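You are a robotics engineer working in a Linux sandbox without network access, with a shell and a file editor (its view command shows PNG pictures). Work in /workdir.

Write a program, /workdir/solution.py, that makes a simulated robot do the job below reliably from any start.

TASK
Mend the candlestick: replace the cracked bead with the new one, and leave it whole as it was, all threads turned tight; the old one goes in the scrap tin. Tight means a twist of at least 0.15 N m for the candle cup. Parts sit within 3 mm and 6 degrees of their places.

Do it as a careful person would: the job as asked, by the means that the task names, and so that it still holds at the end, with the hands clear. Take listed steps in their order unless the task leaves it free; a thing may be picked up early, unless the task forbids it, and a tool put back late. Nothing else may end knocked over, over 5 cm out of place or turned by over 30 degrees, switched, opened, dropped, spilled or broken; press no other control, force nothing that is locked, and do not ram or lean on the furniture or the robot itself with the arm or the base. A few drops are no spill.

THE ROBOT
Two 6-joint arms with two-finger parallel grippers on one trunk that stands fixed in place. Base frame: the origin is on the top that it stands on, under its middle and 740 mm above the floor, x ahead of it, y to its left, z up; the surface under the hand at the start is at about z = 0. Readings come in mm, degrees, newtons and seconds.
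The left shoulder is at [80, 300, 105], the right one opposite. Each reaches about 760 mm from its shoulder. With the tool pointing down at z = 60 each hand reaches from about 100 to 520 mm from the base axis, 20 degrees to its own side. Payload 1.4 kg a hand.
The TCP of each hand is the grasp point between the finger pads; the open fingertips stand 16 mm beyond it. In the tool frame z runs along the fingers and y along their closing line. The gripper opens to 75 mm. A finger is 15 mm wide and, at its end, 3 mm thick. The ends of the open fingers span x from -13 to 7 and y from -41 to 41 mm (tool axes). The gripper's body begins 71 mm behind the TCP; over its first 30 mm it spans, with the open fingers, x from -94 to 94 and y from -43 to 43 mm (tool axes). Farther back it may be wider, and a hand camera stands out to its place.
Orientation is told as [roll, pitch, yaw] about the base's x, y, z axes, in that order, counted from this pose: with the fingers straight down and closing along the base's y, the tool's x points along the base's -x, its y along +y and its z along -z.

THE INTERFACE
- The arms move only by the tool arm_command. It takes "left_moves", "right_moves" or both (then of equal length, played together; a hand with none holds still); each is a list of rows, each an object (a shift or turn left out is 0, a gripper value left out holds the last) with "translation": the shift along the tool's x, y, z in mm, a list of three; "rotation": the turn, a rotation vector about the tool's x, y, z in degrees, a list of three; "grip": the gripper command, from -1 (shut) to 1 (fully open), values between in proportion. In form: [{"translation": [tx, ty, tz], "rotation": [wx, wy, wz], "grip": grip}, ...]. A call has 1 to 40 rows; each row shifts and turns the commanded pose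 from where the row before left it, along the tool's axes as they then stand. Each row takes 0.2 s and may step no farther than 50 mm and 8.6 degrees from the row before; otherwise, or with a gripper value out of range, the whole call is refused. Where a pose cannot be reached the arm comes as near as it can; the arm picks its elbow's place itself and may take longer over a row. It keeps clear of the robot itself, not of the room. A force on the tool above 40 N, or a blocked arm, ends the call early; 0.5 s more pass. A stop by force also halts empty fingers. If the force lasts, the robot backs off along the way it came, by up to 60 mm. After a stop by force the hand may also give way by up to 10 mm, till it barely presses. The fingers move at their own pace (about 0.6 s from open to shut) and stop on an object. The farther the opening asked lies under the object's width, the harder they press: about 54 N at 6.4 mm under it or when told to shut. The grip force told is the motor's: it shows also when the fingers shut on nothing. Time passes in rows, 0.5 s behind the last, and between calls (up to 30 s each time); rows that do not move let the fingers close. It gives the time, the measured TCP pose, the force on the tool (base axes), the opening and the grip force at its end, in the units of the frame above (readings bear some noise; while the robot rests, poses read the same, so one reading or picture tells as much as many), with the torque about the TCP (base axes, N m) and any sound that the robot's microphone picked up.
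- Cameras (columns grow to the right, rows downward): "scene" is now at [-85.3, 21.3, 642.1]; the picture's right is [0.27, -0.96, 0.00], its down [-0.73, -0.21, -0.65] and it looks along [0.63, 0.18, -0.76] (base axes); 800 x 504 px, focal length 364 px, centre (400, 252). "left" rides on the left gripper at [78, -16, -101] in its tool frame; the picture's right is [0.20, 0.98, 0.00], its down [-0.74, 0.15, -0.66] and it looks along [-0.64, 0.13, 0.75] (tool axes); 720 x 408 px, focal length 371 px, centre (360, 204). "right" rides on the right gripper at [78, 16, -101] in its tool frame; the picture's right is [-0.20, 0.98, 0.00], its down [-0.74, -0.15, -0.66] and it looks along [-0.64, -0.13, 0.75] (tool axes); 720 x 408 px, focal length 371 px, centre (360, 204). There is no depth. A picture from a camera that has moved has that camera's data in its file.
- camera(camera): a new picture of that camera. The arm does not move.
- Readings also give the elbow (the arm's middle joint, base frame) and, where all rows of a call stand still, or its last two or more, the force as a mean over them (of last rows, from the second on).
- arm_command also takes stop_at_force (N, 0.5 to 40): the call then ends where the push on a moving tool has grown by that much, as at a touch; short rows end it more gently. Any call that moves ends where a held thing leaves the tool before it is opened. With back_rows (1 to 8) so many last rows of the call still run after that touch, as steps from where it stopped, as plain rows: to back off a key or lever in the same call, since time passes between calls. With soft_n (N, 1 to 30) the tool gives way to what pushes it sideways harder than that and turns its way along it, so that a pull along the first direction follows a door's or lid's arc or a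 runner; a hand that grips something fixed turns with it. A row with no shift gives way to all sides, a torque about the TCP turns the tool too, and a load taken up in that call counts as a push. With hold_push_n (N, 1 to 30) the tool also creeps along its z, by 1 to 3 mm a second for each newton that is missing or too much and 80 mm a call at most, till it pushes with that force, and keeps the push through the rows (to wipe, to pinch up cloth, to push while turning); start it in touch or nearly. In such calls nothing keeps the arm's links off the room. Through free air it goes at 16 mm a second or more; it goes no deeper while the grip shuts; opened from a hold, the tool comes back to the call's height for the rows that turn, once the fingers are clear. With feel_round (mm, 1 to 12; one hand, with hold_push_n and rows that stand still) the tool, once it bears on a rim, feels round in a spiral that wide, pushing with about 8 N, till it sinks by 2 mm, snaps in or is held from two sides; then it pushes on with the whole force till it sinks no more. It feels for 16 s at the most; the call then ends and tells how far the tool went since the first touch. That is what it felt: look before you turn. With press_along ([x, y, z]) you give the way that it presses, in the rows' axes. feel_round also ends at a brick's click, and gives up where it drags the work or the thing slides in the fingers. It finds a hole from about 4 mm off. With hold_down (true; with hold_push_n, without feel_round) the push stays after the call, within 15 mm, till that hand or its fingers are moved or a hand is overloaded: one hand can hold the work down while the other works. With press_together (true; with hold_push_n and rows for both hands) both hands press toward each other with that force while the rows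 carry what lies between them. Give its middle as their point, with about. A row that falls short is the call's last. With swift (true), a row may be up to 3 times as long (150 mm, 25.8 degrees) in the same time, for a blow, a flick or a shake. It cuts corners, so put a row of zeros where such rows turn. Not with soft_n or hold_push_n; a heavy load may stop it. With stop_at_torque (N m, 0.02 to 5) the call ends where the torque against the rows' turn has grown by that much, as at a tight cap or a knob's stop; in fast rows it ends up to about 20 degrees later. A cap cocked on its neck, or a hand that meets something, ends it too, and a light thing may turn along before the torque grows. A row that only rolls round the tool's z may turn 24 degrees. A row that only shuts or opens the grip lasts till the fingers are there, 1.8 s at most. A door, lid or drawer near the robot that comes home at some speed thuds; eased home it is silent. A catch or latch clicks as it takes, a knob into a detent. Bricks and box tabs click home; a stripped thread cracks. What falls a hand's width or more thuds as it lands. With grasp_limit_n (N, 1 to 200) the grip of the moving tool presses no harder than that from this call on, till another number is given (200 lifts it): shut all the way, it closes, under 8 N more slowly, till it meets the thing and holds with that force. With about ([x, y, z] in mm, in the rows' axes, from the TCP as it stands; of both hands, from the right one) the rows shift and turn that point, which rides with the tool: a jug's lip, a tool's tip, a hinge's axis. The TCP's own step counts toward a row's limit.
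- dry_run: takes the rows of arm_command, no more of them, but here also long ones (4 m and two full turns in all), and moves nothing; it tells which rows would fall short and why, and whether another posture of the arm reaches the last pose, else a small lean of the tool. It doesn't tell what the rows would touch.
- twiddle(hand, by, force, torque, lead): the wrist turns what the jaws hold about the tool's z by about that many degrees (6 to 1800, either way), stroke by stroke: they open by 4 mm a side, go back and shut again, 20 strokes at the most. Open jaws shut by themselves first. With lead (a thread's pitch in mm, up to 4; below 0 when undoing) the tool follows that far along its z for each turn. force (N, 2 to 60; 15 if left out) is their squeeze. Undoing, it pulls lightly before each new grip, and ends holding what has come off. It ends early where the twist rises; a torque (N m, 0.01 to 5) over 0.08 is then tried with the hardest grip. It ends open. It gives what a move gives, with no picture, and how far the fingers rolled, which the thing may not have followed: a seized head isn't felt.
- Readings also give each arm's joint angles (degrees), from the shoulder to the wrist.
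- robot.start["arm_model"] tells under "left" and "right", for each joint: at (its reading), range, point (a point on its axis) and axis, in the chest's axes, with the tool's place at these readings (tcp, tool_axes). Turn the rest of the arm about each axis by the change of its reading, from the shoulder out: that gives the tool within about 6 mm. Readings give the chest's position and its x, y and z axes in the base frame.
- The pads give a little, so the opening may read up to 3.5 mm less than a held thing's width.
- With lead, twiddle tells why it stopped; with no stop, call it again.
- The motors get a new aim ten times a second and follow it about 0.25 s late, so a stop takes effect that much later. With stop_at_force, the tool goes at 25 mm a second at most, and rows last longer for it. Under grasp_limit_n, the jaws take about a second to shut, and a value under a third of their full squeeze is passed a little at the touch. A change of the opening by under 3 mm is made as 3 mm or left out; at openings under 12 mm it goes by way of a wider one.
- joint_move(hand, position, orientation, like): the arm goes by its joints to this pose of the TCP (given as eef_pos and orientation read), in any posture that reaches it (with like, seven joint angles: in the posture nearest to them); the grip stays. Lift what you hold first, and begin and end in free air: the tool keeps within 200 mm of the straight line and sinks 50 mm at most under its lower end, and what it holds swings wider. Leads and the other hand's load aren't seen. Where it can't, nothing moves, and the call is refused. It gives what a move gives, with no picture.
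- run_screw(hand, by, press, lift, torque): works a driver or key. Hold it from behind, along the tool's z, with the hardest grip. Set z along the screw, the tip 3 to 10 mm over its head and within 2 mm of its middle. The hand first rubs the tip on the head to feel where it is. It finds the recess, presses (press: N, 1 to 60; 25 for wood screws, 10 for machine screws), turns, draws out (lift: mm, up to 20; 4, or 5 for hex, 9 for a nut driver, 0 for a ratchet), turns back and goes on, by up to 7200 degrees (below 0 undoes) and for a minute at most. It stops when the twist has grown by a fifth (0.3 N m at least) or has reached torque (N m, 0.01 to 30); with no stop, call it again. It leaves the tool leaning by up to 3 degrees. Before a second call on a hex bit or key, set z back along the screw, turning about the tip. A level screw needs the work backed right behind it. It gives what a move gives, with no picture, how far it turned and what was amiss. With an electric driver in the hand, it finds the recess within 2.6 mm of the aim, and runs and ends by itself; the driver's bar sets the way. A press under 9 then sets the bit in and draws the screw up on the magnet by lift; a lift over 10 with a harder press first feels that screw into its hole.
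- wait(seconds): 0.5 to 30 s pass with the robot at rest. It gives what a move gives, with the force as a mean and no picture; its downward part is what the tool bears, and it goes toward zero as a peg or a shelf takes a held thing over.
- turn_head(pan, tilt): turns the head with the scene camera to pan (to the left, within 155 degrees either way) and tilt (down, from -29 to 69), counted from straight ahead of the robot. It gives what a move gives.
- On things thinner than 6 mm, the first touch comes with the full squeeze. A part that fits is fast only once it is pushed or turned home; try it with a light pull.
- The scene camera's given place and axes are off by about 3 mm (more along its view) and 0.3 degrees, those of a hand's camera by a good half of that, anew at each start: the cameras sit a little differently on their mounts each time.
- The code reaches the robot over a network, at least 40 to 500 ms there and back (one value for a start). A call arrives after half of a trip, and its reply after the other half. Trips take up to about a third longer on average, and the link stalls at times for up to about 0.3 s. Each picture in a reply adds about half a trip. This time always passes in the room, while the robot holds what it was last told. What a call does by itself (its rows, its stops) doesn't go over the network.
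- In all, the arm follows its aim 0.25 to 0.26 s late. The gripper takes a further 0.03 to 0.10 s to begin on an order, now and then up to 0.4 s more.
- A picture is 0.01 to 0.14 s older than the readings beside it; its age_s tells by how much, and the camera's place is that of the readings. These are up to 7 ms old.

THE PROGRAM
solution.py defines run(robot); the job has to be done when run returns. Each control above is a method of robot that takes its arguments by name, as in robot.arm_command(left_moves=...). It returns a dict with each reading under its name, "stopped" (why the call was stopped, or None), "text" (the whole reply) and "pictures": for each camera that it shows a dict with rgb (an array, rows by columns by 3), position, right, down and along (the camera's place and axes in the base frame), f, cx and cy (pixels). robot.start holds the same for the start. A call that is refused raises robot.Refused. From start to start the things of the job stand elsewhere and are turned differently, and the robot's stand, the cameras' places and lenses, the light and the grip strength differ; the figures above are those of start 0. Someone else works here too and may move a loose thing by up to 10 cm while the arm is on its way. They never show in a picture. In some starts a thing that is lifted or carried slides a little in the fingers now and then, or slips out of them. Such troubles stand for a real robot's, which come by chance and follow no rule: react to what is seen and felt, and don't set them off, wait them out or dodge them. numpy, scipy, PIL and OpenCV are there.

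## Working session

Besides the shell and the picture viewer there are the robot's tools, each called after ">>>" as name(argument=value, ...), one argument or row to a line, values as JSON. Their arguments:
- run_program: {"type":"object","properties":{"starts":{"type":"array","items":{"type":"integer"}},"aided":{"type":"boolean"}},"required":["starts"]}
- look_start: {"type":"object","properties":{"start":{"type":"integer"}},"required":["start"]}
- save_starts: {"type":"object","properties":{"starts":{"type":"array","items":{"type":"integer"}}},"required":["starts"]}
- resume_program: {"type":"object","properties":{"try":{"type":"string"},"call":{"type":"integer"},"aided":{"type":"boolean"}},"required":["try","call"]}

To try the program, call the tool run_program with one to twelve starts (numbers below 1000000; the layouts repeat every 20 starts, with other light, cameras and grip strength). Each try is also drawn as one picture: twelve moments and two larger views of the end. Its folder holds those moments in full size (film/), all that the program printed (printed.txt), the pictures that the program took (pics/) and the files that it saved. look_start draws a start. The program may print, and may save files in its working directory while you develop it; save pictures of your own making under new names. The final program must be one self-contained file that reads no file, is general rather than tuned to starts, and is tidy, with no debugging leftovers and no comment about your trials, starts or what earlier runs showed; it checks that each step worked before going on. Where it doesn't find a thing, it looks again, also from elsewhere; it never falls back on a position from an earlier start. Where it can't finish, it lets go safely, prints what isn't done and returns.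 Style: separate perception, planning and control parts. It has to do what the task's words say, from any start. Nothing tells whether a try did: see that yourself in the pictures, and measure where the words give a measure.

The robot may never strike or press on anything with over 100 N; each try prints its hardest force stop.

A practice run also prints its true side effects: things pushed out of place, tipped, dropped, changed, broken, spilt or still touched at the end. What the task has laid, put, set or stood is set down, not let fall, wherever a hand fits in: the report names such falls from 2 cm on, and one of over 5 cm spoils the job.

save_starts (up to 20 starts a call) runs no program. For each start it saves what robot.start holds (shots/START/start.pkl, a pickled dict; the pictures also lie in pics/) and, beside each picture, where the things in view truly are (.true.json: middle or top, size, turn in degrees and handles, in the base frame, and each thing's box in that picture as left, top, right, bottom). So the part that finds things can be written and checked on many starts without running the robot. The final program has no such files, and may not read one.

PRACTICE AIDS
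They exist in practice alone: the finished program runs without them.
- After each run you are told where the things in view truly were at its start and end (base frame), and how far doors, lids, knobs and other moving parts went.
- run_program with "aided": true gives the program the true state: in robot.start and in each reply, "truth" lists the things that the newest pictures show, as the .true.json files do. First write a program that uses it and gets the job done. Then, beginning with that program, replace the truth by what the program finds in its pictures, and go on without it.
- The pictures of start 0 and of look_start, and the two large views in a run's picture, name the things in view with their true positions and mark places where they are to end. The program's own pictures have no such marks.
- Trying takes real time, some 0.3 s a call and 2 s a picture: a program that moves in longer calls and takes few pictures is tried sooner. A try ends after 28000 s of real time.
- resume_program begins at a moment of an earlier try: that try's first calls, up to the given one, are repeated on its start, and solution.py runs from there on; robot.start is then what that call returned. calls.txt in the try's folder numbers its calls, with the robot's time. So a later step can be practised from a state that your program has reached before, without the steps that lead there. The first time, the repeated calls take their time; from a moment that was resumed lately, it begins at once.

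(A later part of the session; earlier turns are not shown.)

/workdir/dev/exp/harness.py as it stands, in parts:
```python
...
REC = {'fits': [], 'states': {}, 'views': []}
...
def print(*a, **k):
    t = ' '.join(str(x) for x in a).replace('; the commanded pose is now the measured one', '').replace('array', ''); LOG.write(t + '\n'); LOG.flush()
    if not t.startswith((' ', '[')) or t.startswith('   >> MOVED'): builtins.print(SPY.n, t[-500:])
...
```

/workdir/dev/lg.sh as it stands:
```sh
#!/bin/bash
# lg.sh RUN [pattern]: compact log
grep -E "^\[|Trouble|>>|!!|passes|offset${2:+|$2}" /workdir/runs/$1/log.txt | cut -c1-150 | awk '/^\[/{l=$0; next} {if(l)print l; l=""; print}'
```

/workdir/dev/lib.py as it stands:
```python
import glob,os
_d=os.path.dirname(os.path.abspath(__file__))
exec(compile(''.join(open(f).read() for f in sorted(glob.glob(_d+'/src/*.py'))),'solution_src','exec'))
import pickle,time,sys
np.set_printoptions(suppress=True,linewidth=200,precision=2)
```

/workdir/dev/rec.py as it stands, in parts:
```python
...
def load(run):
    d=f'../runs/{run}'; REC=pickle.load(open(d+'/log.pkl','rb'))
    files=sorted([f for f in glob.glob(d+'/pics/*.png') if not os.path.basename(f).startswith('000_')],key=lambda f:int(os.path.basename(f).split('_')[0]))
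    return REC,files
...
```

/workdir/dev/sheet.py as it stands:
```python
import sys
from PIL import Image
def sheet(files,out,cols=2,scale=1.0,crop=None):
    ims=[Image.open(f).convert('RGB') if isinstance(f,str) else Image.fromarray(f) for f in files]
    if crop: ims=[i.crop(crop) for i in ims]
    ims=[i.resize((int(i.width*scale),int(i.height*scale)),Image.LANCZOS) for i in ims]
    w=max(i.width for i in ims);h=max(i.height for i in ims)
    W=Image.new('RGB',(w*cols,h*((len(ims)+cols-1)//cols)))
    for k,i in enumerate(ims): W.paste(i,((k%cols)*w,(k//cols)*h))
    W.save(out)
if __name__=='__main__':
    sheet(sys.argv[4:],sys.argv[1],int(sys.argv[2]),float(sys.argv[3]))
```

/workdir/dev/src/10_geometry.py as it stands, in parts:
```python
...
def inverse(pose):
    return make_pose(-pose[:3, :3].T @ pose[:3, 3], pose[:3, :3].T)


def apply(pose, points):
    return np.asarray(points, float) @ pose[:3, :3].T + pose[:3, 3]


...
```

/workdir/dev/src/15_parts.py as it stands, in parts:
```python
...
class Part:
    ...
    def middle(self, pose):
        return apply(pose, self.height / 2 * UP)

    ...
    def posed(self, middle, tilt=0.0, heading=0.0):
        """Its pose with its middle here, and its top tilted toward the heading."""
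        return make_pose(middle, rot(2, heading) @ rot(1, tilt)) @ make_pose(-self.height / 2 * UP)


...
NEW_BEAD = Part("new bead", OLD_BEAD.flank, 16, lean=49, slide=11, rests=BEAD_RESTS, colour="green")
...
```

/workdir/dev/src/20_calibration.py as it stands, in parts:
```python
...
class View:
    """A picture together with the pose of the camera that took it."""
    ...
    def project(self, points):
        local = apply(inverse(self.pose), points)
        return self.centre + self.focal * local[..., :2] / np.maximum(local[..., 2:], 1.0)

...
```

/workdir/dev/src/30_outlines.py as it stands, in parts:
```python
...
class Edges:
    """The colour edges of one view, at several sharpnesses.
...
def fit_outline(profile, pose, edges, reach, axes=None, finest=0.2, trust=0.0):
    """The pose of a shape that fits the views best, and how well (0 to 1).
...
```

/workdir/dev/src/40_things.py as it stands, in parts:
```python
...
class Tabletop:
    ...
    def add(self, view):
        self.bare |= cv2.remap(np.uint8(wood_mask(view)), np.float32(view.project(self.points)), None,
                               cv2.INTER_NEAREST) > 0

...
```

>>> run_program(
  starts=[45,46,47,48,49,50],
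  aided=true,
)

```text
start 45: the program ran to its end; ended at 1778 s after 837 calls; force stops 0; side effects: none; picture: runs/045_start45/film.png
truly, at the start (base frame, mm): candlestick foot middle [313.0, 192.0, 85.0], turned -106.0 degrees; new bead middle [313.0, 305.0, 22.0], turned -107.0 degrees; silver collar middle [313.0, 192.0, 70.0], turned -106.0 degrees; silver baluster middle [313.0, 192.0, 96.0], turned -106.0 degrees; silver collar middle [313.0, 192.0, 122.0], turned -106.0 degrees; drip pan middle [313.0, 192.0, 155.0], turned -106.0 degrees; candle cup middle [313.0, 192.0, 180.0], turned -106.0 degrees; cracked bead middle [313.0, 192.0, 50.0], turned -106.0 degrees; stick tin top [259.0, -103.0, 4.0], turned -100.0 degrees; black bead pad middle [313.0, 305.0, 4.0], turned -107.0 degrees; candlestick leaflet middle [540.0, 163.0, 133.0], turned -82.0 degrees; scrap tin middle [259.0, -103.0, 14.0], turned -100.0 degrees
truly, at the end (base frame, mm): candlestick foot middle [313.0, 193.0, 85.0], turned -106.0 degrees; new bead middle [251.0, -105.0, 18.0], turned -91.0 degrees; silver collar middle [314.0, 192.0, 70.0], turned -105.0 degrees; silver baluster middle [314.0, 192.0, 96.0], turned -110.0 degrees; silver collar middle [313.0, 192.0, 122.0], turned -108.0 degrees; jasper bead middle [313.0, 192.0, 138.0], turned -97.0 degrees; drip pan middle [313.0, 192.0, 155.0], turned -106.0 degrees; candle cup middle [313.0, 193.0, 180.0], turned -161.0 degrees; cracked bead middle [313.0, 193.0, 50.0], turned -12.0 degrees; stick tin top [259.0, -103.0, 4.0], turned -100.0 degrees; black bead pad middle [312.0, 306.0, 4.0], turned -109.0 degrees; scrap tin middle [259.0, -103.0, 14.0], turned -100.0 degrees; candlestick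 leaflet middle [542.0, 163.0, 133.0], turned -83.0 degrees
178 DROP red bead [309. 213. 200.] [([410.0, 198.0, 10.0], 180)]
178 Trouble: dropped.
296 SLIP ['new bead'] [306.5, 314.4, 62.6] [([313.0, 304.0, 22.0], 0)]
296 Trouble: stopped in row 5 (left hand): the held thing left the tool.
389    >> MOVED cracked bead [369.0, 236.0, 17.0] [367.0, 249.0, 14.0] 180
390 DROP new bead [402. 252. 244.] [([313.0, 305.0, 22.0], 0)]
390 Trouble: dropped.
554 DROP red bead [345. 275. 165.] [([406.0, 215.0, 12.0], 43)]
554 Trouble: dropped.
774 CUP -0.18 -55.0 from -8.0
790 Trouble: the last look shows that the job is not complete.
837 The candlestick is mended, and the cracked bead is in the scrap tin.
837 END 837 1777.2 208 cpu 178

start 46: the program ran to its end; ended at 1447 s after 667 calls; force stops 0; side effects: none; picture: runs/045_start46/film.png
truly, at the start (base frame, mm): candlestick foot middle [342.0, 126.0, 85.0], turned -111.0 degrees; new bead middle [332.0, 270.0, 22.0], turned -97.0 degrees; silver collar middle [342.0, 126.0, 70.0], turned -111.0 degrees; silver baluster middle [342.0, 126.0, 96.0], turned -111.0 degrees; silver collar middle [342.0, 126.0, 122.0], turned -111.0 degrees; drip pan middle [342.0, 126.0, 155.0], turned -111.0 degrees; candle cup middle [342.0, 126.0, 180.0], turned -111.0 degrees; cracked bead middle [342.0, 126.0, 50.0], turned -111.0 degrees; stick tin top [330.0, -94.0, 4.0], turned -66.0 degrees; black bead pad middle [332.0, 270.0, 4.0], turned -97.0 degrees; scrap tin middle [330.0, -94.0, 14.0], turned -66.0 degrees; candlestick leaflet middle [579.0, 89.0, 133.0], turned -102.0 degrees
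truly, at the end (base frame, mm): candlestick foot middle [345.0, 128.0, 85.0], turned -112.0 degrees; new bead middle [345.0, 127.0, 50.0], turned -170.0 degrees; silver collar middle [345.0, 127.0, 70.0], turned -50.0 degrees; silver baluster middle [345.0, 127.0, 96.0], turned -113.0 degrees; silver collar middle [346.0, 127.0, 122.0], turned -41.0 degrees; jasper bead middle [345.0, 127.0, 138.0], turned -112.0 degrees; drip pan middle [346.0, 127.0, 155.0], turned -113.0 degrees; candle cup middle [345.0, 128.0, 180.0], turned -175.0 degrees; cracked bead middle [321.0, -93.0, 18.0], turned -127.0 degrees; stick tin top [330.0, -94.0, 4.0], turned -66.0 degrees; black bead pad middle [332.0, 270.0, 4.0], turned -97.0 degrees; scrap tin middle [330.0, -94.0, 14.0], turned -66.0 degrees
191 DROP upper collar [393. 168. 188.] [([342.0, 127.0, 70.0], 0), ([402.0, 165.0, 6.0], 0)]
191 Trouble: dropped.
253 DROP lower collar [351. 179. 196.] [([403.0, 181.0, 6.0], 180), ([539.0, 391.0, 6.0], 0)]
253 Trouble: dropped.
424 DROP upper collar [480. 262. 127.] [([343.0, 125.0, 70.0], 180), ([502.0, 261.0, 6.0], 0)]
424 Trouble: dropped.
656 CUP -0.22 -63.0 from 0.0
667 The candlestick is mended, and the cracked bead is in the scrap tin.
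667 END 667 1445.6 140 cpu 95

start 47: the program ran to its end; ended at 2998 s after 1379 calls; force stops 3, the hardest at 40 N; side effects: none; picture: runs/045_start47/film.png
truly, at the start (base frame, mm): candlestick foot middle [318.0, 116.0, 85.0], turned -124.0 degrees; new bead middle [332.0, 298.0, 22.0], turned -101.0 degrees; silver collar middle [318.0, 116.0, 70.0], turned -124.0 degrees; silver baluster middle [318.0, 116.0, 96.0], turned -124.0 degrees; silver collar middle [318.0, 116.0, 122.0], turned -124.0 degrees; drip pan middle [318.0, 116.0, 155.0], turned -124.0 degrees; candle cup middle [318.0, 116.0, 180.0], turned -124.0 degrees; cracked bead middle [318.0, 116.0, 50.0], turned -124.0 degrees; stick tin top [263.0, -79.0, 4.0], turned -75.0 degrees; black bead pad middle [332.0, 298.0, 4.0], turned -101.0 degrees; candlestick leaflet middle [562.0, 90.0, 133.0], turned -86.0 degrees; scrap tin middle [263.0, -79.0, 14.0], turned -75.0 degrees
truly, at the end (base frame, mm): candlestick foot middle [311.0, 117.0, 85.0], turned -110.0 degrees; new bead middle [311.0, 117.0, 50.0], turned 17.0 degrees; silver collar middle [311.0, 117.0, 70.0], turned -122.0 degrees; silver baluster middle [403.0, 51.0, 20.0], turned 122.0 degrees; silver collar middle [304.0, 506.0, 6.0], turned -45.0 degrees; jasper bead middle [450.0, 417.0, 10.0], turned -70.0 degrees; drip pan middle [355.0, 422.0, 7.0], turned -64.0 degrees; candle cup middle [399.0, -46.0, 19.0], turned -126.0 degrees; cracked bead middle [259.0, -78.0, 21.0], turned -114.0 degrees; stick tin top [263.0, -79.0, 4.0], turned -75.0 degrees; black bead pad middle [332.0, 299.0, 4.0], turned -101.0 degrees; scrap tin middle [263.0, -79.0, 14.0], turned -75.0 degrees
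259 DROP new bead [307. 126. 251.] [([379.0, 148.0, 17.0], 105)]
259 Trouble: dropped.
321 Trouble: the new bead did not go down the rod.
331 DROP new bead [259. 435. 256.] [([143.0, 263.0, 14.0], 180)]
331 Trouble: dropped.
355 SLIP ['new bead'] [144.8, 264.5, 62.8] [([156.0, 337.0, 18.0], 64)]
355 Trouble: stopped in row 8 (left hand): the held thing left the tool.
464 DROP baluster [304. 127. 228.] [([336.0, 201.0, 20.0], 180)]
464 Trouble: dropped.
751 Trouble: stopped in row 1 (left hand): the force on the tool passed its limit at 40 N (the readings are from after the stop).
878 Trouble: the jaws missed the baluster.
903 Trouble: stopped in row 1 (left hand): the force on the tool passed its limit at 40 N (the readings are from after the stop).
1031 Trouble: stopped in row 1 (left hand): the force on the tool passed its limit at 40 N (the readings are from after the stop).
1232 SLIP ['silver baluster'] [368.5, -142.6, 68.8] [([377.0, -132.0, 23.0], 175)]
1232 Trouble: stopped in row 8 (left hand): the held thing left the tool.
1379 Not done: the baluster is not on the rod; the upper collar is not on the rod; the red bead is not on the rod; the drip pan is not on the rod; the candle cup is not on the rod; the candle cup has not been turned tight.
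1379 END 1379 2998.3 269 cpu 313

start 48: the program ran to its end; ended at 1668 s after 799 calls; force stops 0; side effects: none; picture: runs/045_start48/film.png
truly, at the start (base frame, mm): candlestick foot middle [206.0, 147.0, 85.0], turned -117.0 degrees; new bead middle [332.0, 226.0, 22.0], turned -84.0 degrees; silver collar middle [206.0, 147.0, 70.0], turned -117.0 degrees; silver baluster middle [206.0, 147.0, 96.0], turned -117.0 degrees; silver collar middle [206.0, 147.0, 122.0], turned -117.0 degrees; drip pan middle [206.0, 147.0, 155.0], turned -117.0 degrees; candle cup middle [206.0, 147.0, 180.0], turned -117.0 degrees; cracked bead middle [206.0, 147.0, 50.0], turned -117.0 degrees; stick tin top [313.0, -186.0, 4.0], turned -104.0 degrees; black bead pad middle [332.0, 226.0, 4.0], turned -84.0 degrees; scrap tin middle [313.0, -186.0, 14.0], turned -104.0 degrees; candlestick leaflet middle [603.0, 23.0, 133.0], turned -89.0 degrees
truly, at the end (base frame, mm): candlestick foot middle [294.0, 70.0, 85.0], turned -113.0 degrees; new bead middle [294.0, 70.0, 50.0], turned 66.0 degrees; silver collar middle [294.0, 70.0, 70.0], turned -116.0 degrees; silver baluster middle [294.0, 70.0, 96.0], turned -100.0 degrees; silver collar middle [294.0, 70.0, 122.0], turned -123.0 degrees; jasper bead middle [294.0, 70.0, 138.0], turned 145.0 degrees; drip pan middle [294.0, 70.0, 155.0], turned -126.0 degrees; candle cup middle [294.0, 70.0, 180.0], turned 128.0 degrees; cracked bead middle [298.0, -189.0, 18.0], turned -165.0 degrees; stick tin top [313.0, -185.0, 4.0], turned -104.0 degrees; black bead pad middle [332.0, 226.0, 4.0], turned -84.0 degrees; scrap tin middle [313.0, -185.0, 14.0], turned -104.0 degrees
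146 DROP candle cup [300. 226. 242.] [([274.0, 231.0, 18.0], 93)]
146 Trouble: dropped.
173 DROP candle cup [300. 148.  85.] [([286.0, 156.0, 19.0], 180)]
173 Trouble: dropped.
317 DROP new bead [332. 230.  98.] [([319.0, 129.0, 14.0], 0)]
317 Trouble: dropped.
483    >> MOVED candlestick foot [205.0, 147.0, 85.0] [209.0, 135.0, 87.0] 2
483 Trouble: the red bead did not go down the rod.
582    >> MOVED candlestick foot [203.0, 136.0, 85.0] [186.0, 151.0, 93.0] 14
583    >> MOVED candlestick foot [186.0, 151.0, 93.0] [203.0, 140.0, 85.0] 0
583 Trouble: stopped in row 5 (right hand): the arm was blocked (forearm on something outside).
788 CUP -0.23 -119.0 from -60.0
799 The candlestick is mended, and the cracked bead is in the scrap tin.
799 END 799 1667.2 161 cpu 147

start 49: the program ran to its end; ended at 1122 s after 418 calls; force stops 0; side effects: none; picture: runs/045_start49/film.png
truly, at the start (base frame, mm): candlestick foot middle [168.0, 94.0, 85.0], turned -119.0 degrees; new bead middle [294.0, 138.0, 22.0], turned -79.0 degrees; silver collar middle [168.0, 94.0, 70.0], turned -119.0 degrees; silver baluster middle [168.0, 94.0, 96.0], turned -119.0 degrees; silver collar middle [168.0, 94.0, 122.0], turned -119.0 degrees; drip pan middle [168.0, 94.0, 155.0], turned -119.0 degrees; candle cup middle [168.0, 94.0, 180.0], turned -119.0 degrees; cracked bead middle [168.0, 94.0, 50.0], turned -119.0 degrees; stick tin top [332.0, -237.0, 4.0], turned -96.0 degrees; scrap tin middle [332.0, -237.0, 14.0], turned -96.0 degrees; black bead pad middle [294.0, 138.0, 4.0], turned -79.0 degrees; candlestick leaflet middle [564.0, -68.0, 133.0], turned -75.0 degrees
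truly, at the end (base frame, mm): candlestick foot middle [168.0, 95.0, 85.0], turned -119.0 degrees; new bead middle [294.0, 138.0, 22.0], turned -79.0 degrees; silver collar middle [168.0, 95.0, 70.0], turned -119.0 degrees; silver baluster middle [168.0, 95.0, 96.0], turned -119.0 degrees; silver collar middle [168.0, 95.0, 122.0], turned -119.0 degrees; drip pan middle [168.0, 95.0, 155.0], turned -119.0 degrees; candle cup middle [290.0, 178.0, 27.0], turned -53.0 degrees; cracked bead middle [168.0, 95.0, 50.0], turned -119.0 degrees; stick tin top [332.0, -237.0, 4.0], turned -96.0 degrees; scrap tin middle [332.0, -237.0, 14.0], turned -96.0 degrees; black bead pad middle [294.0, 138.0, 4.0], turned -79.0 degrees
150 DROP candle cup [290. 172. 243.] [([290.0, 178.0, 27.0], 0)]
150 Trouble: dropped.
172 Trouble: the candle cup is not where it was.
190 Trouble: the candle cup is not where it was.
207 Trouble: the candle cup is not where it was.
224 Trouble: the candle cup is not where it was.
241 Trouble: the candle cup is not where it was.
258 Trouble: the candle cup is not where it was.
276 Trouble: the candle cup is not where it was.
294 Trouble: the candle cup is not where it was.
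311 Trouble: the candle cup is not where it was.
329 Trouble: the candle cup is not where it was.
347 Trouble: the candle cup is not where it was.
365 Trouble: the candle cup is not where it was.
382 Trouble: the candle cup is not where it was.
399 Trouble: the candle cup is not where it was.
417 Trouble: the candle cup is not where it was.
418 Not done: the new bead is not on the rod; the candle cup is not on the rod; the cracked bead is not in the scrap tin; the candle cup has not been turned tight.
418 END 418 1121.6 140 cpu 162

start 50: the program ran to its end; ended at 2610 s after 983 calls; force stops 0; side effects: none; picture: runs/045_start50/film.png
truly, at the start (base frame, mm): candlestick foot middle [179.0, 68.0, 85.0], turned -118.0 degrees; new bead middle [237.0, 334.0, 22.0], turned -88.0 degrees; silver collar middle [179.0, 68.0, 70.0], turned -118.0 degrees; silver baluster middle [179.0, 68.0, 96.0], turned -118.0 degrees; silver collar middle [179.0, 68.0, 122.0], turned -118.0 degrees; drip pan middle [179.0, 68.0, 155.0], turned -118.0 degrees; candle cup middle [179.0, 68.0, 180.0], turned -118.0 degrees; cracked bead middle [179.0, 68.0, 50.0], turned -118.0 degrees; stick tin top [263.0, -135.0, 4.0], turned -59.0 degrees; black bead pad middle [237.0, 334.0, 4.0], turned -88.0 degrees; scrap tin middle [263.0, -135.0, 14.0], turned -59.0 degrees; candlestick leaflet middle [522.0, 2.0, 133.0], turned -80.0 degrees
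truly, at the end (base frame, mm): candlestick foot middle [174.0, 67.0, 85.0], turned -116.0 degrees; new bead middle [173.0, 67.0, 50.0], turned -134.0 degrees; silver collar middle [174.0, 67.0, 70.0], turned -117.0 degrees; silver baluster middle [174.0, 67.0, 96.0], turned -131.0 degrees; silver collar middle [174.0, 66.0, 122.0], turned -118.0 degrees; jasper bead middle [174.0, 67.0, 138.0], turned -133.0 degrees; drip pan middle [174.0, 67.0, 155.0], turned -30.0 degrees; candle cup middle [174.0, 67.0, 180.0], turned 14.0 degrees; cracked bead middle [250.0, -136.0, 18.0], turned -179.0 degrees; stick tin top [263.0, -135.0, 4.0], turned -59.0 degrees; black bead pad middle [237.0, 334.0, 4.0], turned -88.0 degrees; scrap tin middle [263.0, -135.0, 14.0], turned -59.0 degrees
145 DROP candle cup [203.  83. 233.] [([238.0, 102.0, 19.0], 180)]
145 Trouble: dropped.
179 DROP candle cup [304. 176. 170.] [([174.0, 148.0, 19.0], 180)]
179 Trouble: dropped.
218 Trouble: the candle cup was not found.
259 Trouble: the candle cup was not found.
296 Trouble: the candle cup was not found.
333 Trouble: the candle cup was not found.
374 Trouble: the candle cup was not found.
416 Trouble: the candle cup was not found.
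464 DROP drip pan [238.  40. 194.] [([251.0, 48.0, 7.0], 0)]
464 Trouble: dropped.
972 CUP -0.17 130.0 from -174.0
983 The candlestick is mended, and the cracked bead is in the scrap tin.
983 END 983 2608.4 249 cpu 306
```

```bash
cd /workdir; dev/lg.sh 045_start45 'lying|changed|->' | awk '/^\[2[5-9][0-9] /{p=1} /^\[4[2-9][0-9] /{p=0} p' | grep -v "passes\|offset" | cut -c1-170 | head -70
```

```text
[279 593s] finds_in_tin
   -> True
[281 593s] take_from_table new bead
   lying new bead tilt 0 h 0 (1.5s) #[59, 60] 0.55 at [295.9 303.6  10.6] d [-5.6 -2.2  2.6] | new bead err [-17.1  -1.4   2.6] t0 y-107.0
   !! 296 619.5 stopped in row 5 (left hand): the held thing left the tool None twist 0.03 w 24.2 46.0 yaw -42.6
Trouble: stopped in row 5 (left hand): the held thing left the tool.
[305 639s] finds_on_rod new bead
   -> False
[310 648s] find_on_table new bead
   changed 27 66 [([ 252., -103.]), ([318., 483.]), ([265., 545.]), ([376.,  36.]), ([369., 422.]), ([372., 231.]), ([414., 478.]), ([357., -55.]), ([
   lying new bead tilt 30 h 25 (1.7s) #[67, 68] 0.00 at [393.  234.7 -15.6] d [ 20.5   4.1 -13.6] | new bead err [ 86.4 -66.3 -25.5] t0 y-104.0
   lying new bead tilt 45 h -5 (1.4s) #[67, 68] 0.00 at [371.1 212.6  24.9] d [-31.4 -18.1  26.9] | new bead err [ 68.  -92.3  12.8] t0 y-104.0
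   lying new bead tilt 50 h 10 (1.0s) #[67, 68] 0.00 at [365.5 244.8  25.8] d [-21.9 -11.8  27.8] | new bead err [ 63.1 -57.3  12.8] t0 y-104.0
   lying new bead tilt 90 h 150 (1.4s) #[67, 68] 0.00 at [364.3 236.7   7.6] d [  6.8 -19.9   9.6] | new bead err [ 39.1 -60.3 -14.4] t0 y-104.0
   lying new bead tilt 90 h 160 (1.3s) #[67, 68] 0.00 at [365.6 238.5   7.2] d [23.1  7.9  9.2] | new bead err [ 39.5 -60.7 -14.8] t0 y-104.0
   lying new bead tilt 35 h 35 (0.8s) #[67, 68] 0.00 at [342.2 184.2  15.2] d [-15.3 -20.5  17.2] | new bead err [  35.8 -115.2    4.7] t0 y-104.0
   lying new bead tilt 50 h 10 (1.2s) #[67, 68] 0.00 at [376.6 201.9  21.8] d [-10.8  -2.7  23.8] | new bead err [  74.2 -100.2    8.8] t0 y-104.0
   lying new bead tilt 85 h 10 (1.4s) #[69, 70] 0.00 at [400.3 254.   24.7] d [-28.5  -5.8  26.7] | new bead err [101.1 -47.6   3.9] t0 y-104.0
   lying new bead tilt 65 h 5 (1.1s) #[69, 70] 0.00 at [409.5 253.6  13.6] d [-49.4  -6.2  15.6] | new bead err [109.1 -49.3  -2.4] t0 y-104.0
   lying new bead tilt 65 h 5 (1.0s) #[69, 70] 0.00 at [421.5 300.4  -9.2] d [-22.4  14.6  -7.2] | new bead err [121.1  -2.5 -25.3] t0 y-104.0
   lying new bead tilt 100 h -175 (1.1s) #[69, 70] 0.00 at [423.9 287.   29.3] d [10.   1.2 31.3] | new bead err [ 97.2 -18.2   4.9] t0 y-104.0
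   lying new bead tilt 55 h 5 (1.0s) #[69, 70] 0.00 at [380.4 271.4  30.8] d [-18.4  11.6  32.8] | new bead err [ 78.8 -31.6  16.8] t0 y-104.0
   lying new bead tilt 85 h 70 (1.1s) #[69, 70] 0.00 at [416.5 219.6  34.7] d [  2.7 -14.2  36.7] | new bead err [108.3 -71.3  13.9] t0 y-104.0
   lying new bead tilt 55 h 5 (1.2s) #[69, 70] 0.00 at [442.7 242.1 -25.8] d [ -1.1   8.3 -23.8] | new bead err [141.2 -60.9 -39.8] t0 y-104.0
   changed 28 71 [([ 252., -103.]), ([318., 483.]), ([376.,  36.]), ([267., 547.]), ([372., 236.]), ([357., -55.]), ([421., 483.]), ([309., 245.]), ([
   lying new bead tilt 105 h 75 (1.2s) #[72, 73] 0.00 at [301.2 213.6   1.9] d [ -7.9 -31.1   3.9] | new bead err [ -8.3 -77.4 -23.7] t0 y-104.0
   lying new bead tilt 0 h 0 (0.7s) #[72, 73] 0.00 at [362.3 246.8 -18.5] d [ 23.2   2.1 -16.5] | new bead err [ 49.3 -57.2 -26.5] t0 y-104.0
   lying new bead tilt 0 h 0 (0.7s) #[72, 73] 0.00 at [324.4 294.  -14.5] d [  0.3  23.4 -12.5] | new bead err [ 11.4 -10.  -22.5] t0 y-104.0
   lying new bead tilt 35 h 75 (0.9s) #[72, 73] 0.00 at [294.1 259.2   8.5] d [  0.1 -11.4  10.5] | new bead err [-16.8 -37.   -2.1] t0 y-104.0
   lying new bead tilt 80 h -60 (0.8s) #[72, 73] 0.00 at [290.4 238.2  -3.9] d [11.3 -6.5 -1.9] | new bead err [-15.7 -77.7 -23.5] t0 y-104.0
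   lying new bead tilt 105 h 75 (0.8s) #[72, 73] 0.00 at [300.6 213.9   2.5] d [ 6.6 -4.8  4.5] | new bead err [ -8.9 -77.  -23.1] t0 y-104.0
   lying new bead tilt 75 h -105 (1.1s) #[72, 73] 0.00 at [307.1 240.   -4.1] d [-17.   21.4  -2.1] | new bead err [ -9.4 -77.  -22.4] t0 y-104.0
   changed 29 74 [([ 252., -103.]), ([318., 480.]), ([265., 545.]), ([369., 422.]), ([376.,  39.]), ([415., 475.]), ([-87., 554.]), ([-80., 509.]), ([
   lying new bead tilt 40 h 180 (1.3s) #[75, 76] 0.00 at [-94.3 550.3  -4. ] d [-7.5 -4.2 -2. ] | silver collar err [-389.3   -2.7    0.7] t0 y0.0
   lying new bead tilt 80 h 5 (1.2s) #[75, 76] 0.00 at [-62.3 550.4  14.8] d [-5.6 -4.1 16.8] | silver collar err [-334.6   -1.4   11.2] t0 y0.0
   lying new bead tilt 40 h 170 (1.1s) #[75, 76] 0.00 at [-86.6 591.9 -15.1] d [-14.8  11.4 -13.1] | silver collar err [-381.4   40.4  -10.4] t0 y0.0
   lying new bead tilt 40 h -175 (1.0s) #[75, 76] 0.00 at [-92.5 598.5  -1.3] d [ 9.3 18.1  0.7] | silver collar err [-387.5   44.7    3.5] t0 y0.0
   lying new bead tilt 65 h 180 (1.1s) #[75, 76] 0.00 at [-79.7 530.5  42.5] d [ 37.1 -23.9  44.5] | silver collar err [-378.4  -22.5   42.4] t0 y0.0
   lying new bead tilt 40 h 180 (1.3s) #[75, 76] 0.00 at [-82.6 513.8  13.4] d [ 19.2 -14.7  15.4] | silver collar err [-377.6  -39.2   18.1] t0 y0.0
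   lying new bead tilt 40 h 180 (1.1s) #[75, 76] 0.00 at [-72.2 536.9   9.4] d [-0.4  8.4 11.4] | silver collar err [-367.2  -16.1   14.1] t0 y0.0
   lying new bead tilt 40 h 180 (1.6s) #[77, 78] 0.00 at [-90.7 510.2  -0.8] d [-10.6   1.4   1.2] | silver collar err [-385.7  -42.8    3.9] t0 y0.0
   lying new bead tilt 90 h -5 (1.3s) #[77, 78] 0.00 at [-55.7 483.8  39.8] d [ -5.6 -25.   41.8] | silver collar err [-327.7  -70.4   33.8] t0 y0.0
   lying new bead tilt 40 h 180 (1.1s) #[77, 78] 0.00 at [-73.8 511.6  15.3] d [ -8.7 -23.2  17.3] | silver collar err [-368.8  -41.4   20.1] t0 y0.0
   lying new bead tilt 40 h 180 (0.9s) #[77, 78] 0.00 at [-88.2 537.3   3.7] d [6.9 2.5 5.7] | silver collar err [-383.2  -15.7    8.4] t0 y0.0
   lying new bead tilt 60 h 180 (1.0s) #[77, 78] 0.00 at [-72.5 502.3  47.3] d [37.6 -6.5 49.3] | silver collar err [-370.6  -50.7   48.3] t0 y0.0
   lying new bead tilt 75 h 90 (1.1s) #[77, 78] 0.00 at [-81.9 457.9  47.3] d [ 13.2 -24.9  49.3] | silver collar err [-367.9  -81.6   44.9] t0 y0.0
   lying new bead tilt 40 h 180 (1.1s) #[77, 78] 0.00 at [-71.8 475.6  16.3] d [-6.7 -7.2 18.3] | silver collar err [-366.8  -77.4   21. ] t0 y0.0
   lying new bead tilt 45 h 45 (1.7s) #[98, 99] 0.66 at [ 238.8 -108.6   15.4] d [-13.4  -6.   17.4] | cracked bead err [-13.2  -2.6   5.3] t39 y-117.
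   lying new bead tilt 40 h 40 (1.3s) #[98, 99] 0.67 at [ 239.  -107.4   14.6] d [-43.2  -4.9  16.6] | cracked bead err [-13.1  -2.7   5.3] t39 y-117.
   lying new bead tilt 45 h 45 (1.3s) #[98, 99] 0.66 at [ 238.9 -108.5   15.4] d [-28.3 -31.9  17.4] | cracked bead err [-13.1  -2.5   5.3] t39 y-117.
   lying new bead tilt 40 h 60 (1.0s) #[98, 99] 0.00 at [257.9 -71.2 -20.1] d [ 20.7   5.4 -18.1] | cracked bead err [  3.4  35.6 -29.4] t39 y-117.0
   lying new bead tilt 45 h 45 (1.0s) #[98, 99] 0.67 at [ 238.9 -108.2   15.1] d [16.7 -5.7 17.1] | cracked bead err [-13.1  -2.2   5. ] t39 y-117.0
   lying new bead tilt 40 h -20 (1.2s) #[98, 99] 0.00 at [ 221.7 -130.5   31.1] d [-15.5  -2.   33.1] | cracked bead err [-28.9 -34.6  21.8] t39 y-117
   lying new bead tilt 40 h -15 (1.3s) #[98, 99] 0.00 at [ 278.5 -127.7  -23. ] d [ 11.3   0.8 -21. ] | cracked bead err [ 28.2 -31.  -32.3] t39 y-117
   lying new bead tilt 45 h 45 (1.3s) #[98, 99] 0.66 at [ 239.  -108.5   14.8] d [-6.9 -7.3  3.8] | cracked bead err [-13.   -2.5   4.7] t39 y-117.0
[386 833s] park left new bead
   >> foot 388 [313.0, 192.0, 85.0] [311.0, 192.0, 85.0] 0
   >> MOVED cracked bead [369.0, 236.0, 17.0] [367.0, 249.0, 14.0] 180
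Trouble: dropped.
[396 856s] finds_on_rod new bead
   -> False
[401 865s] find_on_table new bead
   changed 27 106 [([346., 249.]), ([318., 483.]), ([265., 545.]), ([376.,  36.]), ([369., 422.]), ([411., 474.]), ([357., -55.]), ([429., 260.]), ([-
   lying new bead tilt 0 h 0 (0.9s) #[107, 108] 0.52 at [349.7 249.    1.7] d [ 3.2 -0.4  3.7] | cracked bead err [-17.3  -0.    1.7] t180 y1.0
   lying new bead tilt 0 h 0 (0.7s) #[107, 108] 0.57 at [350.1 249.1   1.3] d [-26.4  -0.3   3.3] | cracked bead err [-16.9   0.1   1.3] t180 y1.0
   lying new bead tilt 75 h 35 (1.0s) #[107, 108] 0.00 at [349.1 265.6  -8.3] d [-12.4  -9.7  -6.3] | cracked bead err [ -6.8  24.4 -18.7] t180 y1.0
   lying new bead tilt 95 h -125 (1.3s) #[107, 108] 0.00 at [320.  276.2  45.5] d [-11.4   0.8  47.5] | new bead err [ -1.  -40.2  22.3] t0 y-105.0
   lying new bead tilt 85 h 65 (1.6s) #[107, 108] 0.00 at [305.9 251.4  43.5] d [-10.6   2.1  45.5] | new bead err [ -1.2 -40.9  22.8] t0 y-105.0
   lying new bead tilt 95 h -125 (1.5s) #[107, 108] 0.00 at [317.5 231.7  15.7] d [-14.    8.3  17.7] | cracked bead err [-57.5 -28.8   0.5] t180 y1.0
   lying new bead tilt 0 h 0 (0.7s) #[107, 108] 0.58 at [350.2 249.2   1.1] d [-11.3  25.8   3.1] | cracked bead err [-16.8   0.2   1.1] t180 y1.0
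```

```bash
cd /workdir/dev; cat > t51.py <<'E'
from rec import *
import glob,random
random.seed(1)
out={'new bead':[],'cracked bead':[]}
for d in sorted(glob.glob('../runs/04*/log.pkl')):
    run=d.split('/')[2]
    try: REC,files=load(run)
    except Exception: continue
    for n,pose,f,c,_,truth in REC['views']:
        if n is None or n>len(files) or 'scene' in files[n-1]: continue
        for t in truth:
            if t['name'] in out and 'centre' in t and t['centre'][2]<30:
                dist=np.linalg.norm(pose[:3,3]-t['centre'])
                if dist<330: out[t['name']].append((run,files[n-1],t,dist))
print({k:len(v) for k,v in out.items()}); print(out['new bead'][0][2])
pickle.dump(out,open('/tmp/beads.pkl','wb'))
E
./py t51.py
```

```text
{'new bead': 986, 'cracked bead': 940}
{'name': 'new bead', 'centre': [297.0, 199.0, 22.0], 'size': [36.0, 36.0, 28.0], 'yaw': -73.0, 'tilt': 0, 'foot_top_z': [8.0, 36.0]}
```

```bash
cd /workdir/dev; cat > t52.py <<'E'
from rec import *
import glob,random
random.seed(1)
out={'new bead':[],'cracked bead':[]}
for d in sorted(glob.glob('../runs/0[34]*/log.pkl')):
    run=d.split('/')[2]
    if run<'036': continue
    try: REC,files=load(run)
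    except Exception: continue
    for n,pose,f,c,_,truth in REC['views']:
        if n is None or n>len(files) or 'scene' in files[n-1]: continue
        for t in truth:
            if t['name'] in out and 'centre' in t and t['centre'][2]<30:
                p=np.add(t['centre'],(-11,0,0)); loc=apply(inverse(pose),p)
                if loc[2]<330 and loc[2]>120 and abs(loc[0]/loc[2])<.6 and abs(loc[1]/loc[2])<.4: out[t['name']].append((run,files[n-1],pose,f,c,t))
res={}
for k,v in out.items():
    random.shuffle(v); res[k]=[]; cnt={}
    for run,fn,pose,f,c,t in v:
        if cnt.get(run,0)>=4: continue
        view=View(dict(rgb=np.array(Image.open(fn).convert('RGB')),f=f,cx=c[0]+.5,cy=c[1]+.5),pose)
        p=np.add(t['centre'],(-11,0,0)); P,sc=fit_outline(NEW_BEAD.profile,NEW_BEAD.posed(p),[Edges(view)],(14,14,0),pose[:3,:3],1)
        m=NEW_BEAD.middle(P)
        if sc<.3: continue
        cnt[run]=cnt.get(run,0)+1; x,y=view.project(m); r=f*24/np.linalg.norm(m-view.origin)
        res[k].append((run,view.rgb,x,y,r/24,t['tilt']))
pickle.dump(res,open('/tmp/beads.pkl','wb')); print({k:len(v) for k,v in res.items()})
def crop(e):
    run,rgb,x,y,s,t=e; return cv2.resize(cv2.getRectSubPix(rgb,(int(48*s),)*2,(float(x),float(y))),(110,110),interpolation=cv2.INTER_CUBIC)
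rows=[np.hstack([crop(e) for e in res[k][i*14:i*14+14]]) for k in res for i in range(3)]
cv2.imwrite('/tmp/o.png',np.vstack(rows)[...,::-1])
E
./py t52.py
```

```text
{'new bead': 139, 'cracked bead': 50}
```

View /tmp/o.png

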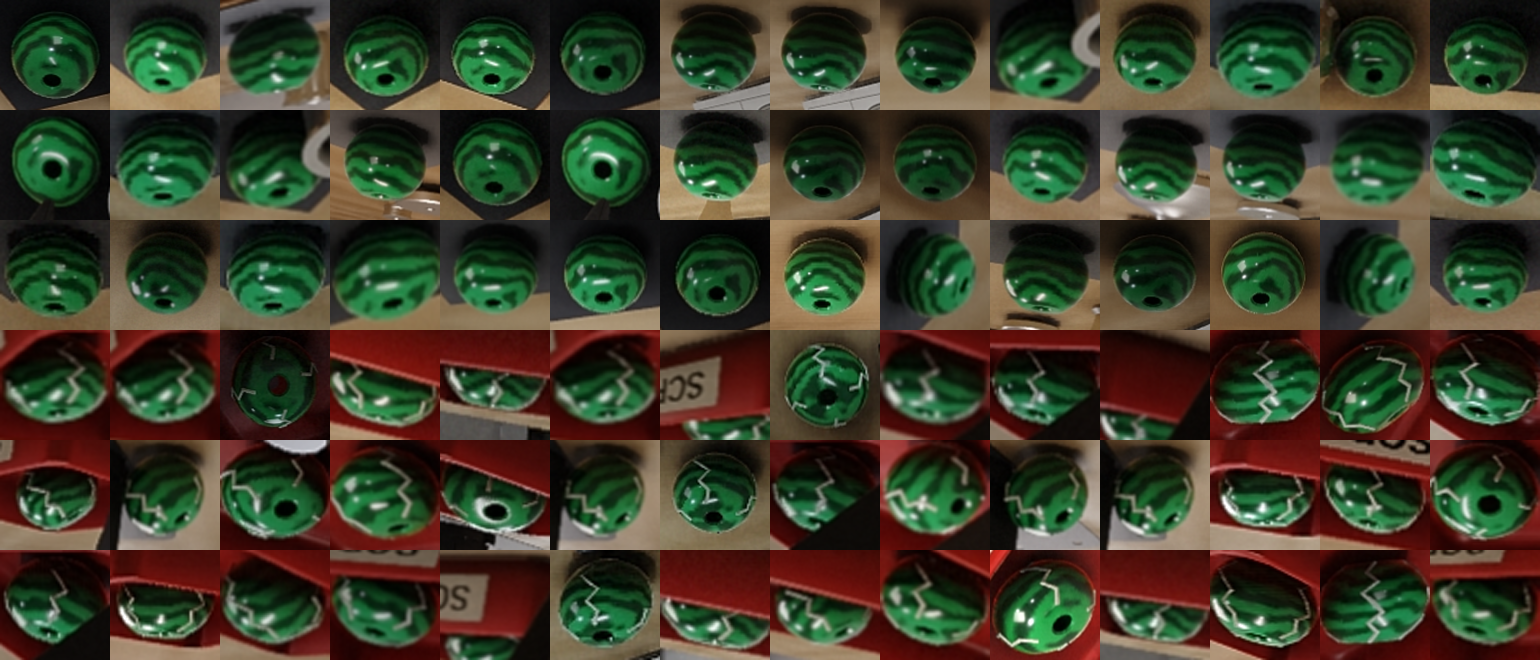

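```bash
cd /workdir/dev; cat > t53.py <<'E'
from rec import *
res=pickle.load(open('/tmp/beads.pkl','rb'))
def feats(e):
    run,rgb,x,y,s,t=e
    p=cv2.resize(cv2.getRectSubPix(rgb,(int(36*s),)*2,(float(x),float(y))),(72,72),interpolation=cv2.INTER_CUBIC).astype(np.float32)
    yy,xx=np.indices((72,72))-35.5; disc=np.hypot(xx,yy)<28
    r,g,b=np.moveaxis(p,2,0); green=(g>1.15*np.maximum(r,b)+6)
    if green[disc].mean()<.55: return None
    gm=np.percentile(g[disc],75)
    w=np.minimum(r,g)
    th=cv2.morphologyEx(w,cv2.MORPH_TOPHAT,np.ones((9,9)))
    return [np.mean(th[disc]>k*gm) for k in (.2,.3,.45)]+[np.mean((th>.25*gm)[disc]&(r>b)[disc]), np.mean((r>.62*g)[disc]&(g>.6*gm)[disc])]
np.set_printoptions(precision=3)
for k in res:
    F=np.array([f for f in map(feats,res[k]) if f]); print(k,len(F)); print(np.percentile(F,[0,5,25,50,75,95,100],axis=0).T)
E
./py t53.py
```

```text
new bead 139
[[0.064 0.072 0.084 0.101 0.109 0.136 0.177]
 [0.036 0.051 0.063 0.07  0.08  0.096 0.129]
 [0.006 0.035 0.046 0.052 0.057 0.068 0.099]
 [0.    0.    0.    0.    0.004 0.029 0.048]
 [0.005 0.033 0.046 0.054 0.067 0.101 0.114]]
cracked bead 40
[[0.083 0.119 0.148 0.2   0.243 0.274 0.315]
 [0.053 0.074 0.122 0.159 0.186 0.203 0.245]
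 [0.044 0.055 0.096 0.112 0.129 0.157 0.197]
 [0.    0.005 0.051 0.078 0.096 0.137 0.197]
 [0.041 0.085 0.119 0.141 0.176 0.193 0.223]]
```

```bash
cd /workdir; dev/lg.sh 045_start47 'lying|confirm_part|width' | awk '/^\[4[6-9][0-9] /{p=1} /^\[9[2-9][0-9] /{p=0} p' | grep -v "passes\|offset\| 0.00 at" | sed 's/ d \[[^]]*\]//; s/(.\..s)//; s/silver //' | cut -c1-130 | head -120
```

```text
[460 994s] thread_on left baluster
Trouble: dropped.
[473 1021s] find_on_table baluster
   lying baluster tilt 180 h 0  #[113, 114] 0.41 at [331.  201.1  38.8] | baluster err [-5.   0.1 -1.2] t180 y-172.0
   lying baluster tilt 180 h 0  #[113, 114] 0.40 at [330.6 201.   39.4] | baluster err [-5.4  0.  -0.6] t180 y-172.
   lying baluster tilt 180 h 0  #[113, 114] 0.40 at [330.8 201.1  38.9] | baluster err [-5.2  0.1 -1.1] t180 y-172.
   lying baluster tilt 79 h -100  #[113, 114] 0.18 at [322.3 253.4  -3.3] | baluster err [-17.1  33.  -19.5] t180 y-17
   lying baluster tilt 0 h 0  #[113, 114] 0.14 at [302.8 151.  -10.6] | new bead err [ -8.2  34.  -40.6] t0 y17.0
   lying baluster tilt 180 h 0  #[113, 114] 0.40 at [331.4 200.9  38.7] | baluster err [-4.6 -0.1 -1.3] t180 y-172.0
   lying candle cup tilt 180 h 0  #[113, 114] 0.31 at [331.4 201.   38.5] | baluster err [-4.6 -0.  -0.2] t180 y-172.0
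   lying drip pan tilt 0 h 0  #[113, 114] 0.18 at [333.1 190.6  -8.2] | baluster err [ -2.9 -10.4 -21.5] t180 y-172
   lying upper collar tilt 0 h 0  #[113, 114] 0.21 at [329.7 202.5  -4.2] | baluster err [ -6.3   1.5 -18.2] t180 y
   confirm_part #[115] 0.40 at [330.8 201.1  38.7] | baluster err [-5.2  0.1 -1.3] t180 y-172.0
   width -1.6999999999999993
[496 1087s] take_from_table baluster
   lying baluster tilt 180 h 0  #[116, 117] 0.42 at [141.9  73.9  43.2] | baluster err [-5.1 -1.1  3.2] t180 y-171.0
   confirm_part #[118] 0.40 at [142.2  73.8  43. ] | baluster err [-4.8 -1.2  3. ] t180 y-171.0
   width -2.1000000000000014
[515 1143s] take_from_table baluster
   lying baluster tilt 180 h 0  #[119, 120] 0.43 at [ 378.  -131.1   39.5] | baluster err [-4.   0.9 -0.5] t180 y128.0
   confirm_part #[121] 0.47 at [ 377.9 -130.7   39. ] | baluster err [-4.1  1.3 -1. ] t180 y128.0
   width -1.6999999999999993
[533 1178s] take_from_table baluster
   lying baluster tilt 180 h 0  #[122, 123] 0.43 at [ 373.3 -133.6   39.2] | baluster err [-4.7  0.4 -0.8] t180 y126.0
   confirm_part #[124] 0.48 at [ 373.3 -133.5   39.2] | baluster err [-4.7  0.5 -0.8] t180 y126.0
   width -1.6999999999999993
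[550 1212s] take_from_table baluster
   lying baluster tilt 180 h 0  #[125, 126] 0.43 at [ 374.6 -134.3   38.8] | baluster err [-3.4  0.7 -1.2] t180 y139.0
   confirm_part #[127] 0.49 at [ 374.6 -134.1   38.9] | baluster err [-3.4  0.9 -1.1] t180 y139.0
   width -1.6999999999999993
[567 1245s] take_from_table baluster
   lying baluster tilt 180 h 0  #[128, 129] 0.44 at [ 372.2 -135.4   38.8] | baluster err [-3.8  0.6 -1.2] t180 y152.0
   confirm_part #[130] 0.43 at [ 371.2 -136.7   38.7] | baluster err [-4.8 -0.7 -1.3] t180 y152.0
   width -2.1000000000000014
[586 1286s] take_from_table baluster
   lying baluster tilt 180 h 0  #[131, 132] 0.43 at [139.8  77.1  43.1] | baluster err [-5.2 -0.9  3.1] t180 y125.0
   confirm_part #[133] 0.41 at [140.   77.   43.2] | baluster err [-5.  -1.   3.2] t180 y125.0
   width -1.6999999999999993
[605 1340s] take_from_table baluster
   lying baluster tilt 180 h 0  #[134, 135] 0.42 at [ 378.5 -132.6   39. ] | baluster err [-3.5  0.4 -1. ] t180 y64.0
   confirm_part #[136] 0.50 at [ 378.2 -131.9   38.9] | baluster err [-3.8  1.1 -1.1] t180 y64.0
   width -1.6999999999999993
[624 1377s] take_from_table baluster
   lying baluster tilt 180 h 0  #[137, 138] 0.42 at [ 372.7 -133.9   39.6] | baluster err [-5.3  1.1 -0.4] t180 y62.0
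   confirm_part #[139] 0.45 at [ 372.7 -134.2   39.3] | baluster err [-5.3  0.8 -0.7] t180 y62.0
   width -2.1000000000000014
[641 1411s] take_from_table baluster
   lying baluster tilt 180 h 0  #[140, 141] 0.43 at [ 376.4 -134.8   39. ] | baluster err [-3.6  0.2 -1. ] t180 y74.0
   confirm_part #[142] 0.49 at [ 376.2 -134.5   38.6] | baluster err [-3.8  0.5 -1.4] t180 y74.0
   width -2.1000000000000014
[662 1448s] take_from_table baluster
   lying baluster tilt 180 h 0  #[143, 144] 0.42 at [ 372.9 -133.    39.4] | baluster err [-5.1  1.  -0.6] t180 y72.0
   confirm_part #[145] 0.46 at [ 373.  -133.5   39.3] | baluster err [-5.   0.5 -0.7] t180 y72.0
   width -1.6999999999999993
[679 1482s] take_from_table baluster
   lying baluster tilt 180 h 0  #[146, 147] 0.42 at [ 376.8 -134.3   39. ] | baluster err [-3.2  0.7 -1. ] t180 y84.0
   confirm_part #[148] 0.51 at [ 376.7 -134.1   38.6] | baluster err [-3.3  0.9 -1.4] t180 y84.0
   width -1.6999999999999993
[696 1517s] take_from_table baluster
   lying baluster tilt 180 h 0  #[149, 150] 0.43 at [ 373.9 -133.7   38.6] | baluster err [-3.1  1.3 -1.4] t180 y81.0
   confirm_part #[151] 0.50 at [ 373.9 -133.7   38.6] | baluster err [-3.1  1.3 -1.4] t180 y81.0
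   width -1.6999999999999993
[713 1551s] take_from_table baluster
   lying baluster tilt 180 h 0  #[152, 153] 0.42 at [ 373.4 -134.4   39.2] | baluster err [-3.6  0.6 -0.8] t180 y94.0
   confirm_part #[154] 0.49 at [ 373.4 -134.4   38.7] | baluster err [-3.6  0.6 -1.3] t180 y94.0
   width -2.1000000000000014
[730 1585s] take_from_table baluster
   lying baluster tilt 180 h 0  #[155, 156] 0.44 at [ 372.8 -135.7   38.8] | baluster err [-4.2  1.3 -1.2] t180 y107.0
   confirm_part #[157] 0.46 at [ 371.7 -137.    38.8] | baluster err [-5.3  0.  -1.2] t180 y107.0
   width -1.6999999999999993
[747 1616s] park left baluster
   !! 751 1625.6 stopped in row 1 (left hand): the force on the tool passed its limit at 40 N (the readings are from after the sto
Trouble: stopped in row 1 (left hand): the force on the tool passed its limit at 40 N (the readings are from after the stop).
[764 1652s] find_on_table baluster
   lying baluster tilt 180 h 0  #[163, 164] 0.44 at [140.3  80.   43.2] | baluster err [-4.7 -1.   3.2] t180 y82.0
   lying baluster tilt 79 h -175  #[163, 164] 0.11 at [192.5  67.6  20.4] | baluster err [ 28.  -15.1   4.2] t180 y
   lying baluster tilt 180 h 0  #[163, 164] 0.16 at [141.3  82.6  41.1] | baluster err [-3.7  1.6  1.1] t180 y82.0
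   lying baluster tilt 180 h 0  #[163, 164] 0.36 at [140.6  80.   43.3] | baluster err [-4.4 -1.   3.3] t180 y82.0
   lying baluster tilt 180 h 0  #[163, 164] 0.45 at [140.1  79.8  43.4] | baluster err [-4.9 -1.2  3.4] t180 y82.0
   lying baluster tilt 180 h 0  #[163, 164] 0.45 at [140.6  79.5  43. ] | baluster err [-4.4 -1.5  3. ] t180 y82.0
   lying baluster tilt 180 h 0  #[163, 164] 0.43 at [140.3  79.9  43.5] | baluster err [-4.7 -1.1  3.5] t180 y82.0
   lying candle cup tilt 180 h 0  #[163, 164] 0.34 at [140.5  80.1  43.6] | baluster err [-4.5 -0.9  4.9] t180 y82.0
   lying drip pan tilt 40 h 75  #[163, 164] 0.16 at [137.3  69.3  16.1] | baluster err [-6.6 -7.5  1.3] t180 y82.0
   lying upper collar tilt 0 h 0  #[163, 164] 0.24 at [139.2  79.8  -0.4] | baluster err [ -5.8  -1.2 -14.4] t180 y
   confirm_part #[165] 0.42 at [140.8  79.7  42.8] | baluster err [-4.2 -1.3  2.8] t180 y82.0
   width -1.6999999999999993
[787 1721s] take_from_table baluster
   lying baluster tilt 180 h 0  #[166, 167] 0.42 at [ 378.8 -131.7   38.5] | baluster err [-3.2  1.3 -1.5] t180 y19.0
   confirm_part #[168] 0.50 at [ 378.7 -131.5   38.7] | baluster err [-3.3  1.5 -1.3] t180 y19.0
   width -2.1000000000000014
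[808 1758s] take_from_table baluster
   lying baluster tilt 180 h 0  #[169, 170] 0.43 at [ 376.3 -132.9   39.2] | baluster err [-4.7  0.1 -0.8] t180 y16.0
   confirm_part #[171] 0.47 at [ 376.3 -133.    39.3] | baluster err [-4.7  0.  -0.7] t180 y16.0
   width -2.1000000000000014
[829 1794s] take_from_table baluster
   lying baluster tilt 180 h 0  #[172, 173] 0.43 at [ 376.5 -133.2   39.1] | baluster err [-3.5  0.8 -0.9] t180 y14.0
   confirm_part #[174] 0.49 at [ 376.7 -133.6   38.8] | baluster err [-3.3  0.4 -1.2] t180 y14.0
   width -2.1000000000000014
[846 1827s] take_from_table baluster
   lying baluster tilt 180 h 0  #[175, 176] 0.44 at [ 372.9 -134.    38.6] | baluster err [-3.1  1.  -1.4] t180 y12.0
   confirm_part #[177] 0.49 at [ 372.8 -133.5   38.3] | baluster err [-3.2  1.5 -1.7] t180 y12.0
   width -1.6999999999999993
[863 1861s] take_from_table baluster
   lying baluster tilt 180 h 0  #[178, 179] 0.44 at [ 374.8 -135.    38.8] | baluster err [-3.2  1.  -1.2] t180 y24.0
   confirm_part #[180] 0.50 at [ 374.7 -134.4   38.5] | baluster err [-3.3  1.6 -1.5] t180 y24.0
Trouble: the jaws missed the baluster.
[885 1904s] take_from_table baluster
   lying baluster tilt 180 h 0  #[183, 184] 0.39 at [ 370.2 -133.5   39.8] None
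   confirm_part #[185] 0.44 at [ 369.8 -134.    39.1] None
   width -1.6999999999999993
[899 1938s] park left baluster
   !! 903 1947.4 stopped in row 1 (left hand): the force on the tool passed its limit at 40 N (the readings are from after the sto
Trouble: stopped in row 1 (left hand): the force on the tool passed its limit at 40 N (the readings are from after the stop).
[915 1972s] find_on_table baluster
   lying baluster tilt 180 h 0  #[191, 192] 0.41 at [139.6  81.4  43.3] None
   lying baluster tilt 79 h -175  #[191, 192] 0.11 at [191.   69.4  20.9] None
   lying baluster tilt 0 h 0  #[191, 192] 0.15 at [139.4  89.1  -3.5] None
   lying baluster tilt 94 h -60  #[191, 192] 0.16 at [123.9 108.3  15.7] None
   lying baluster tilt 180 h 0  #[191, 192] 0.23 at [141.2  56.1  30.6] None
   lying baluster tilt 180 h 0  #[191, 192] 0.45 at [139.4  81.5  43.4] None
```

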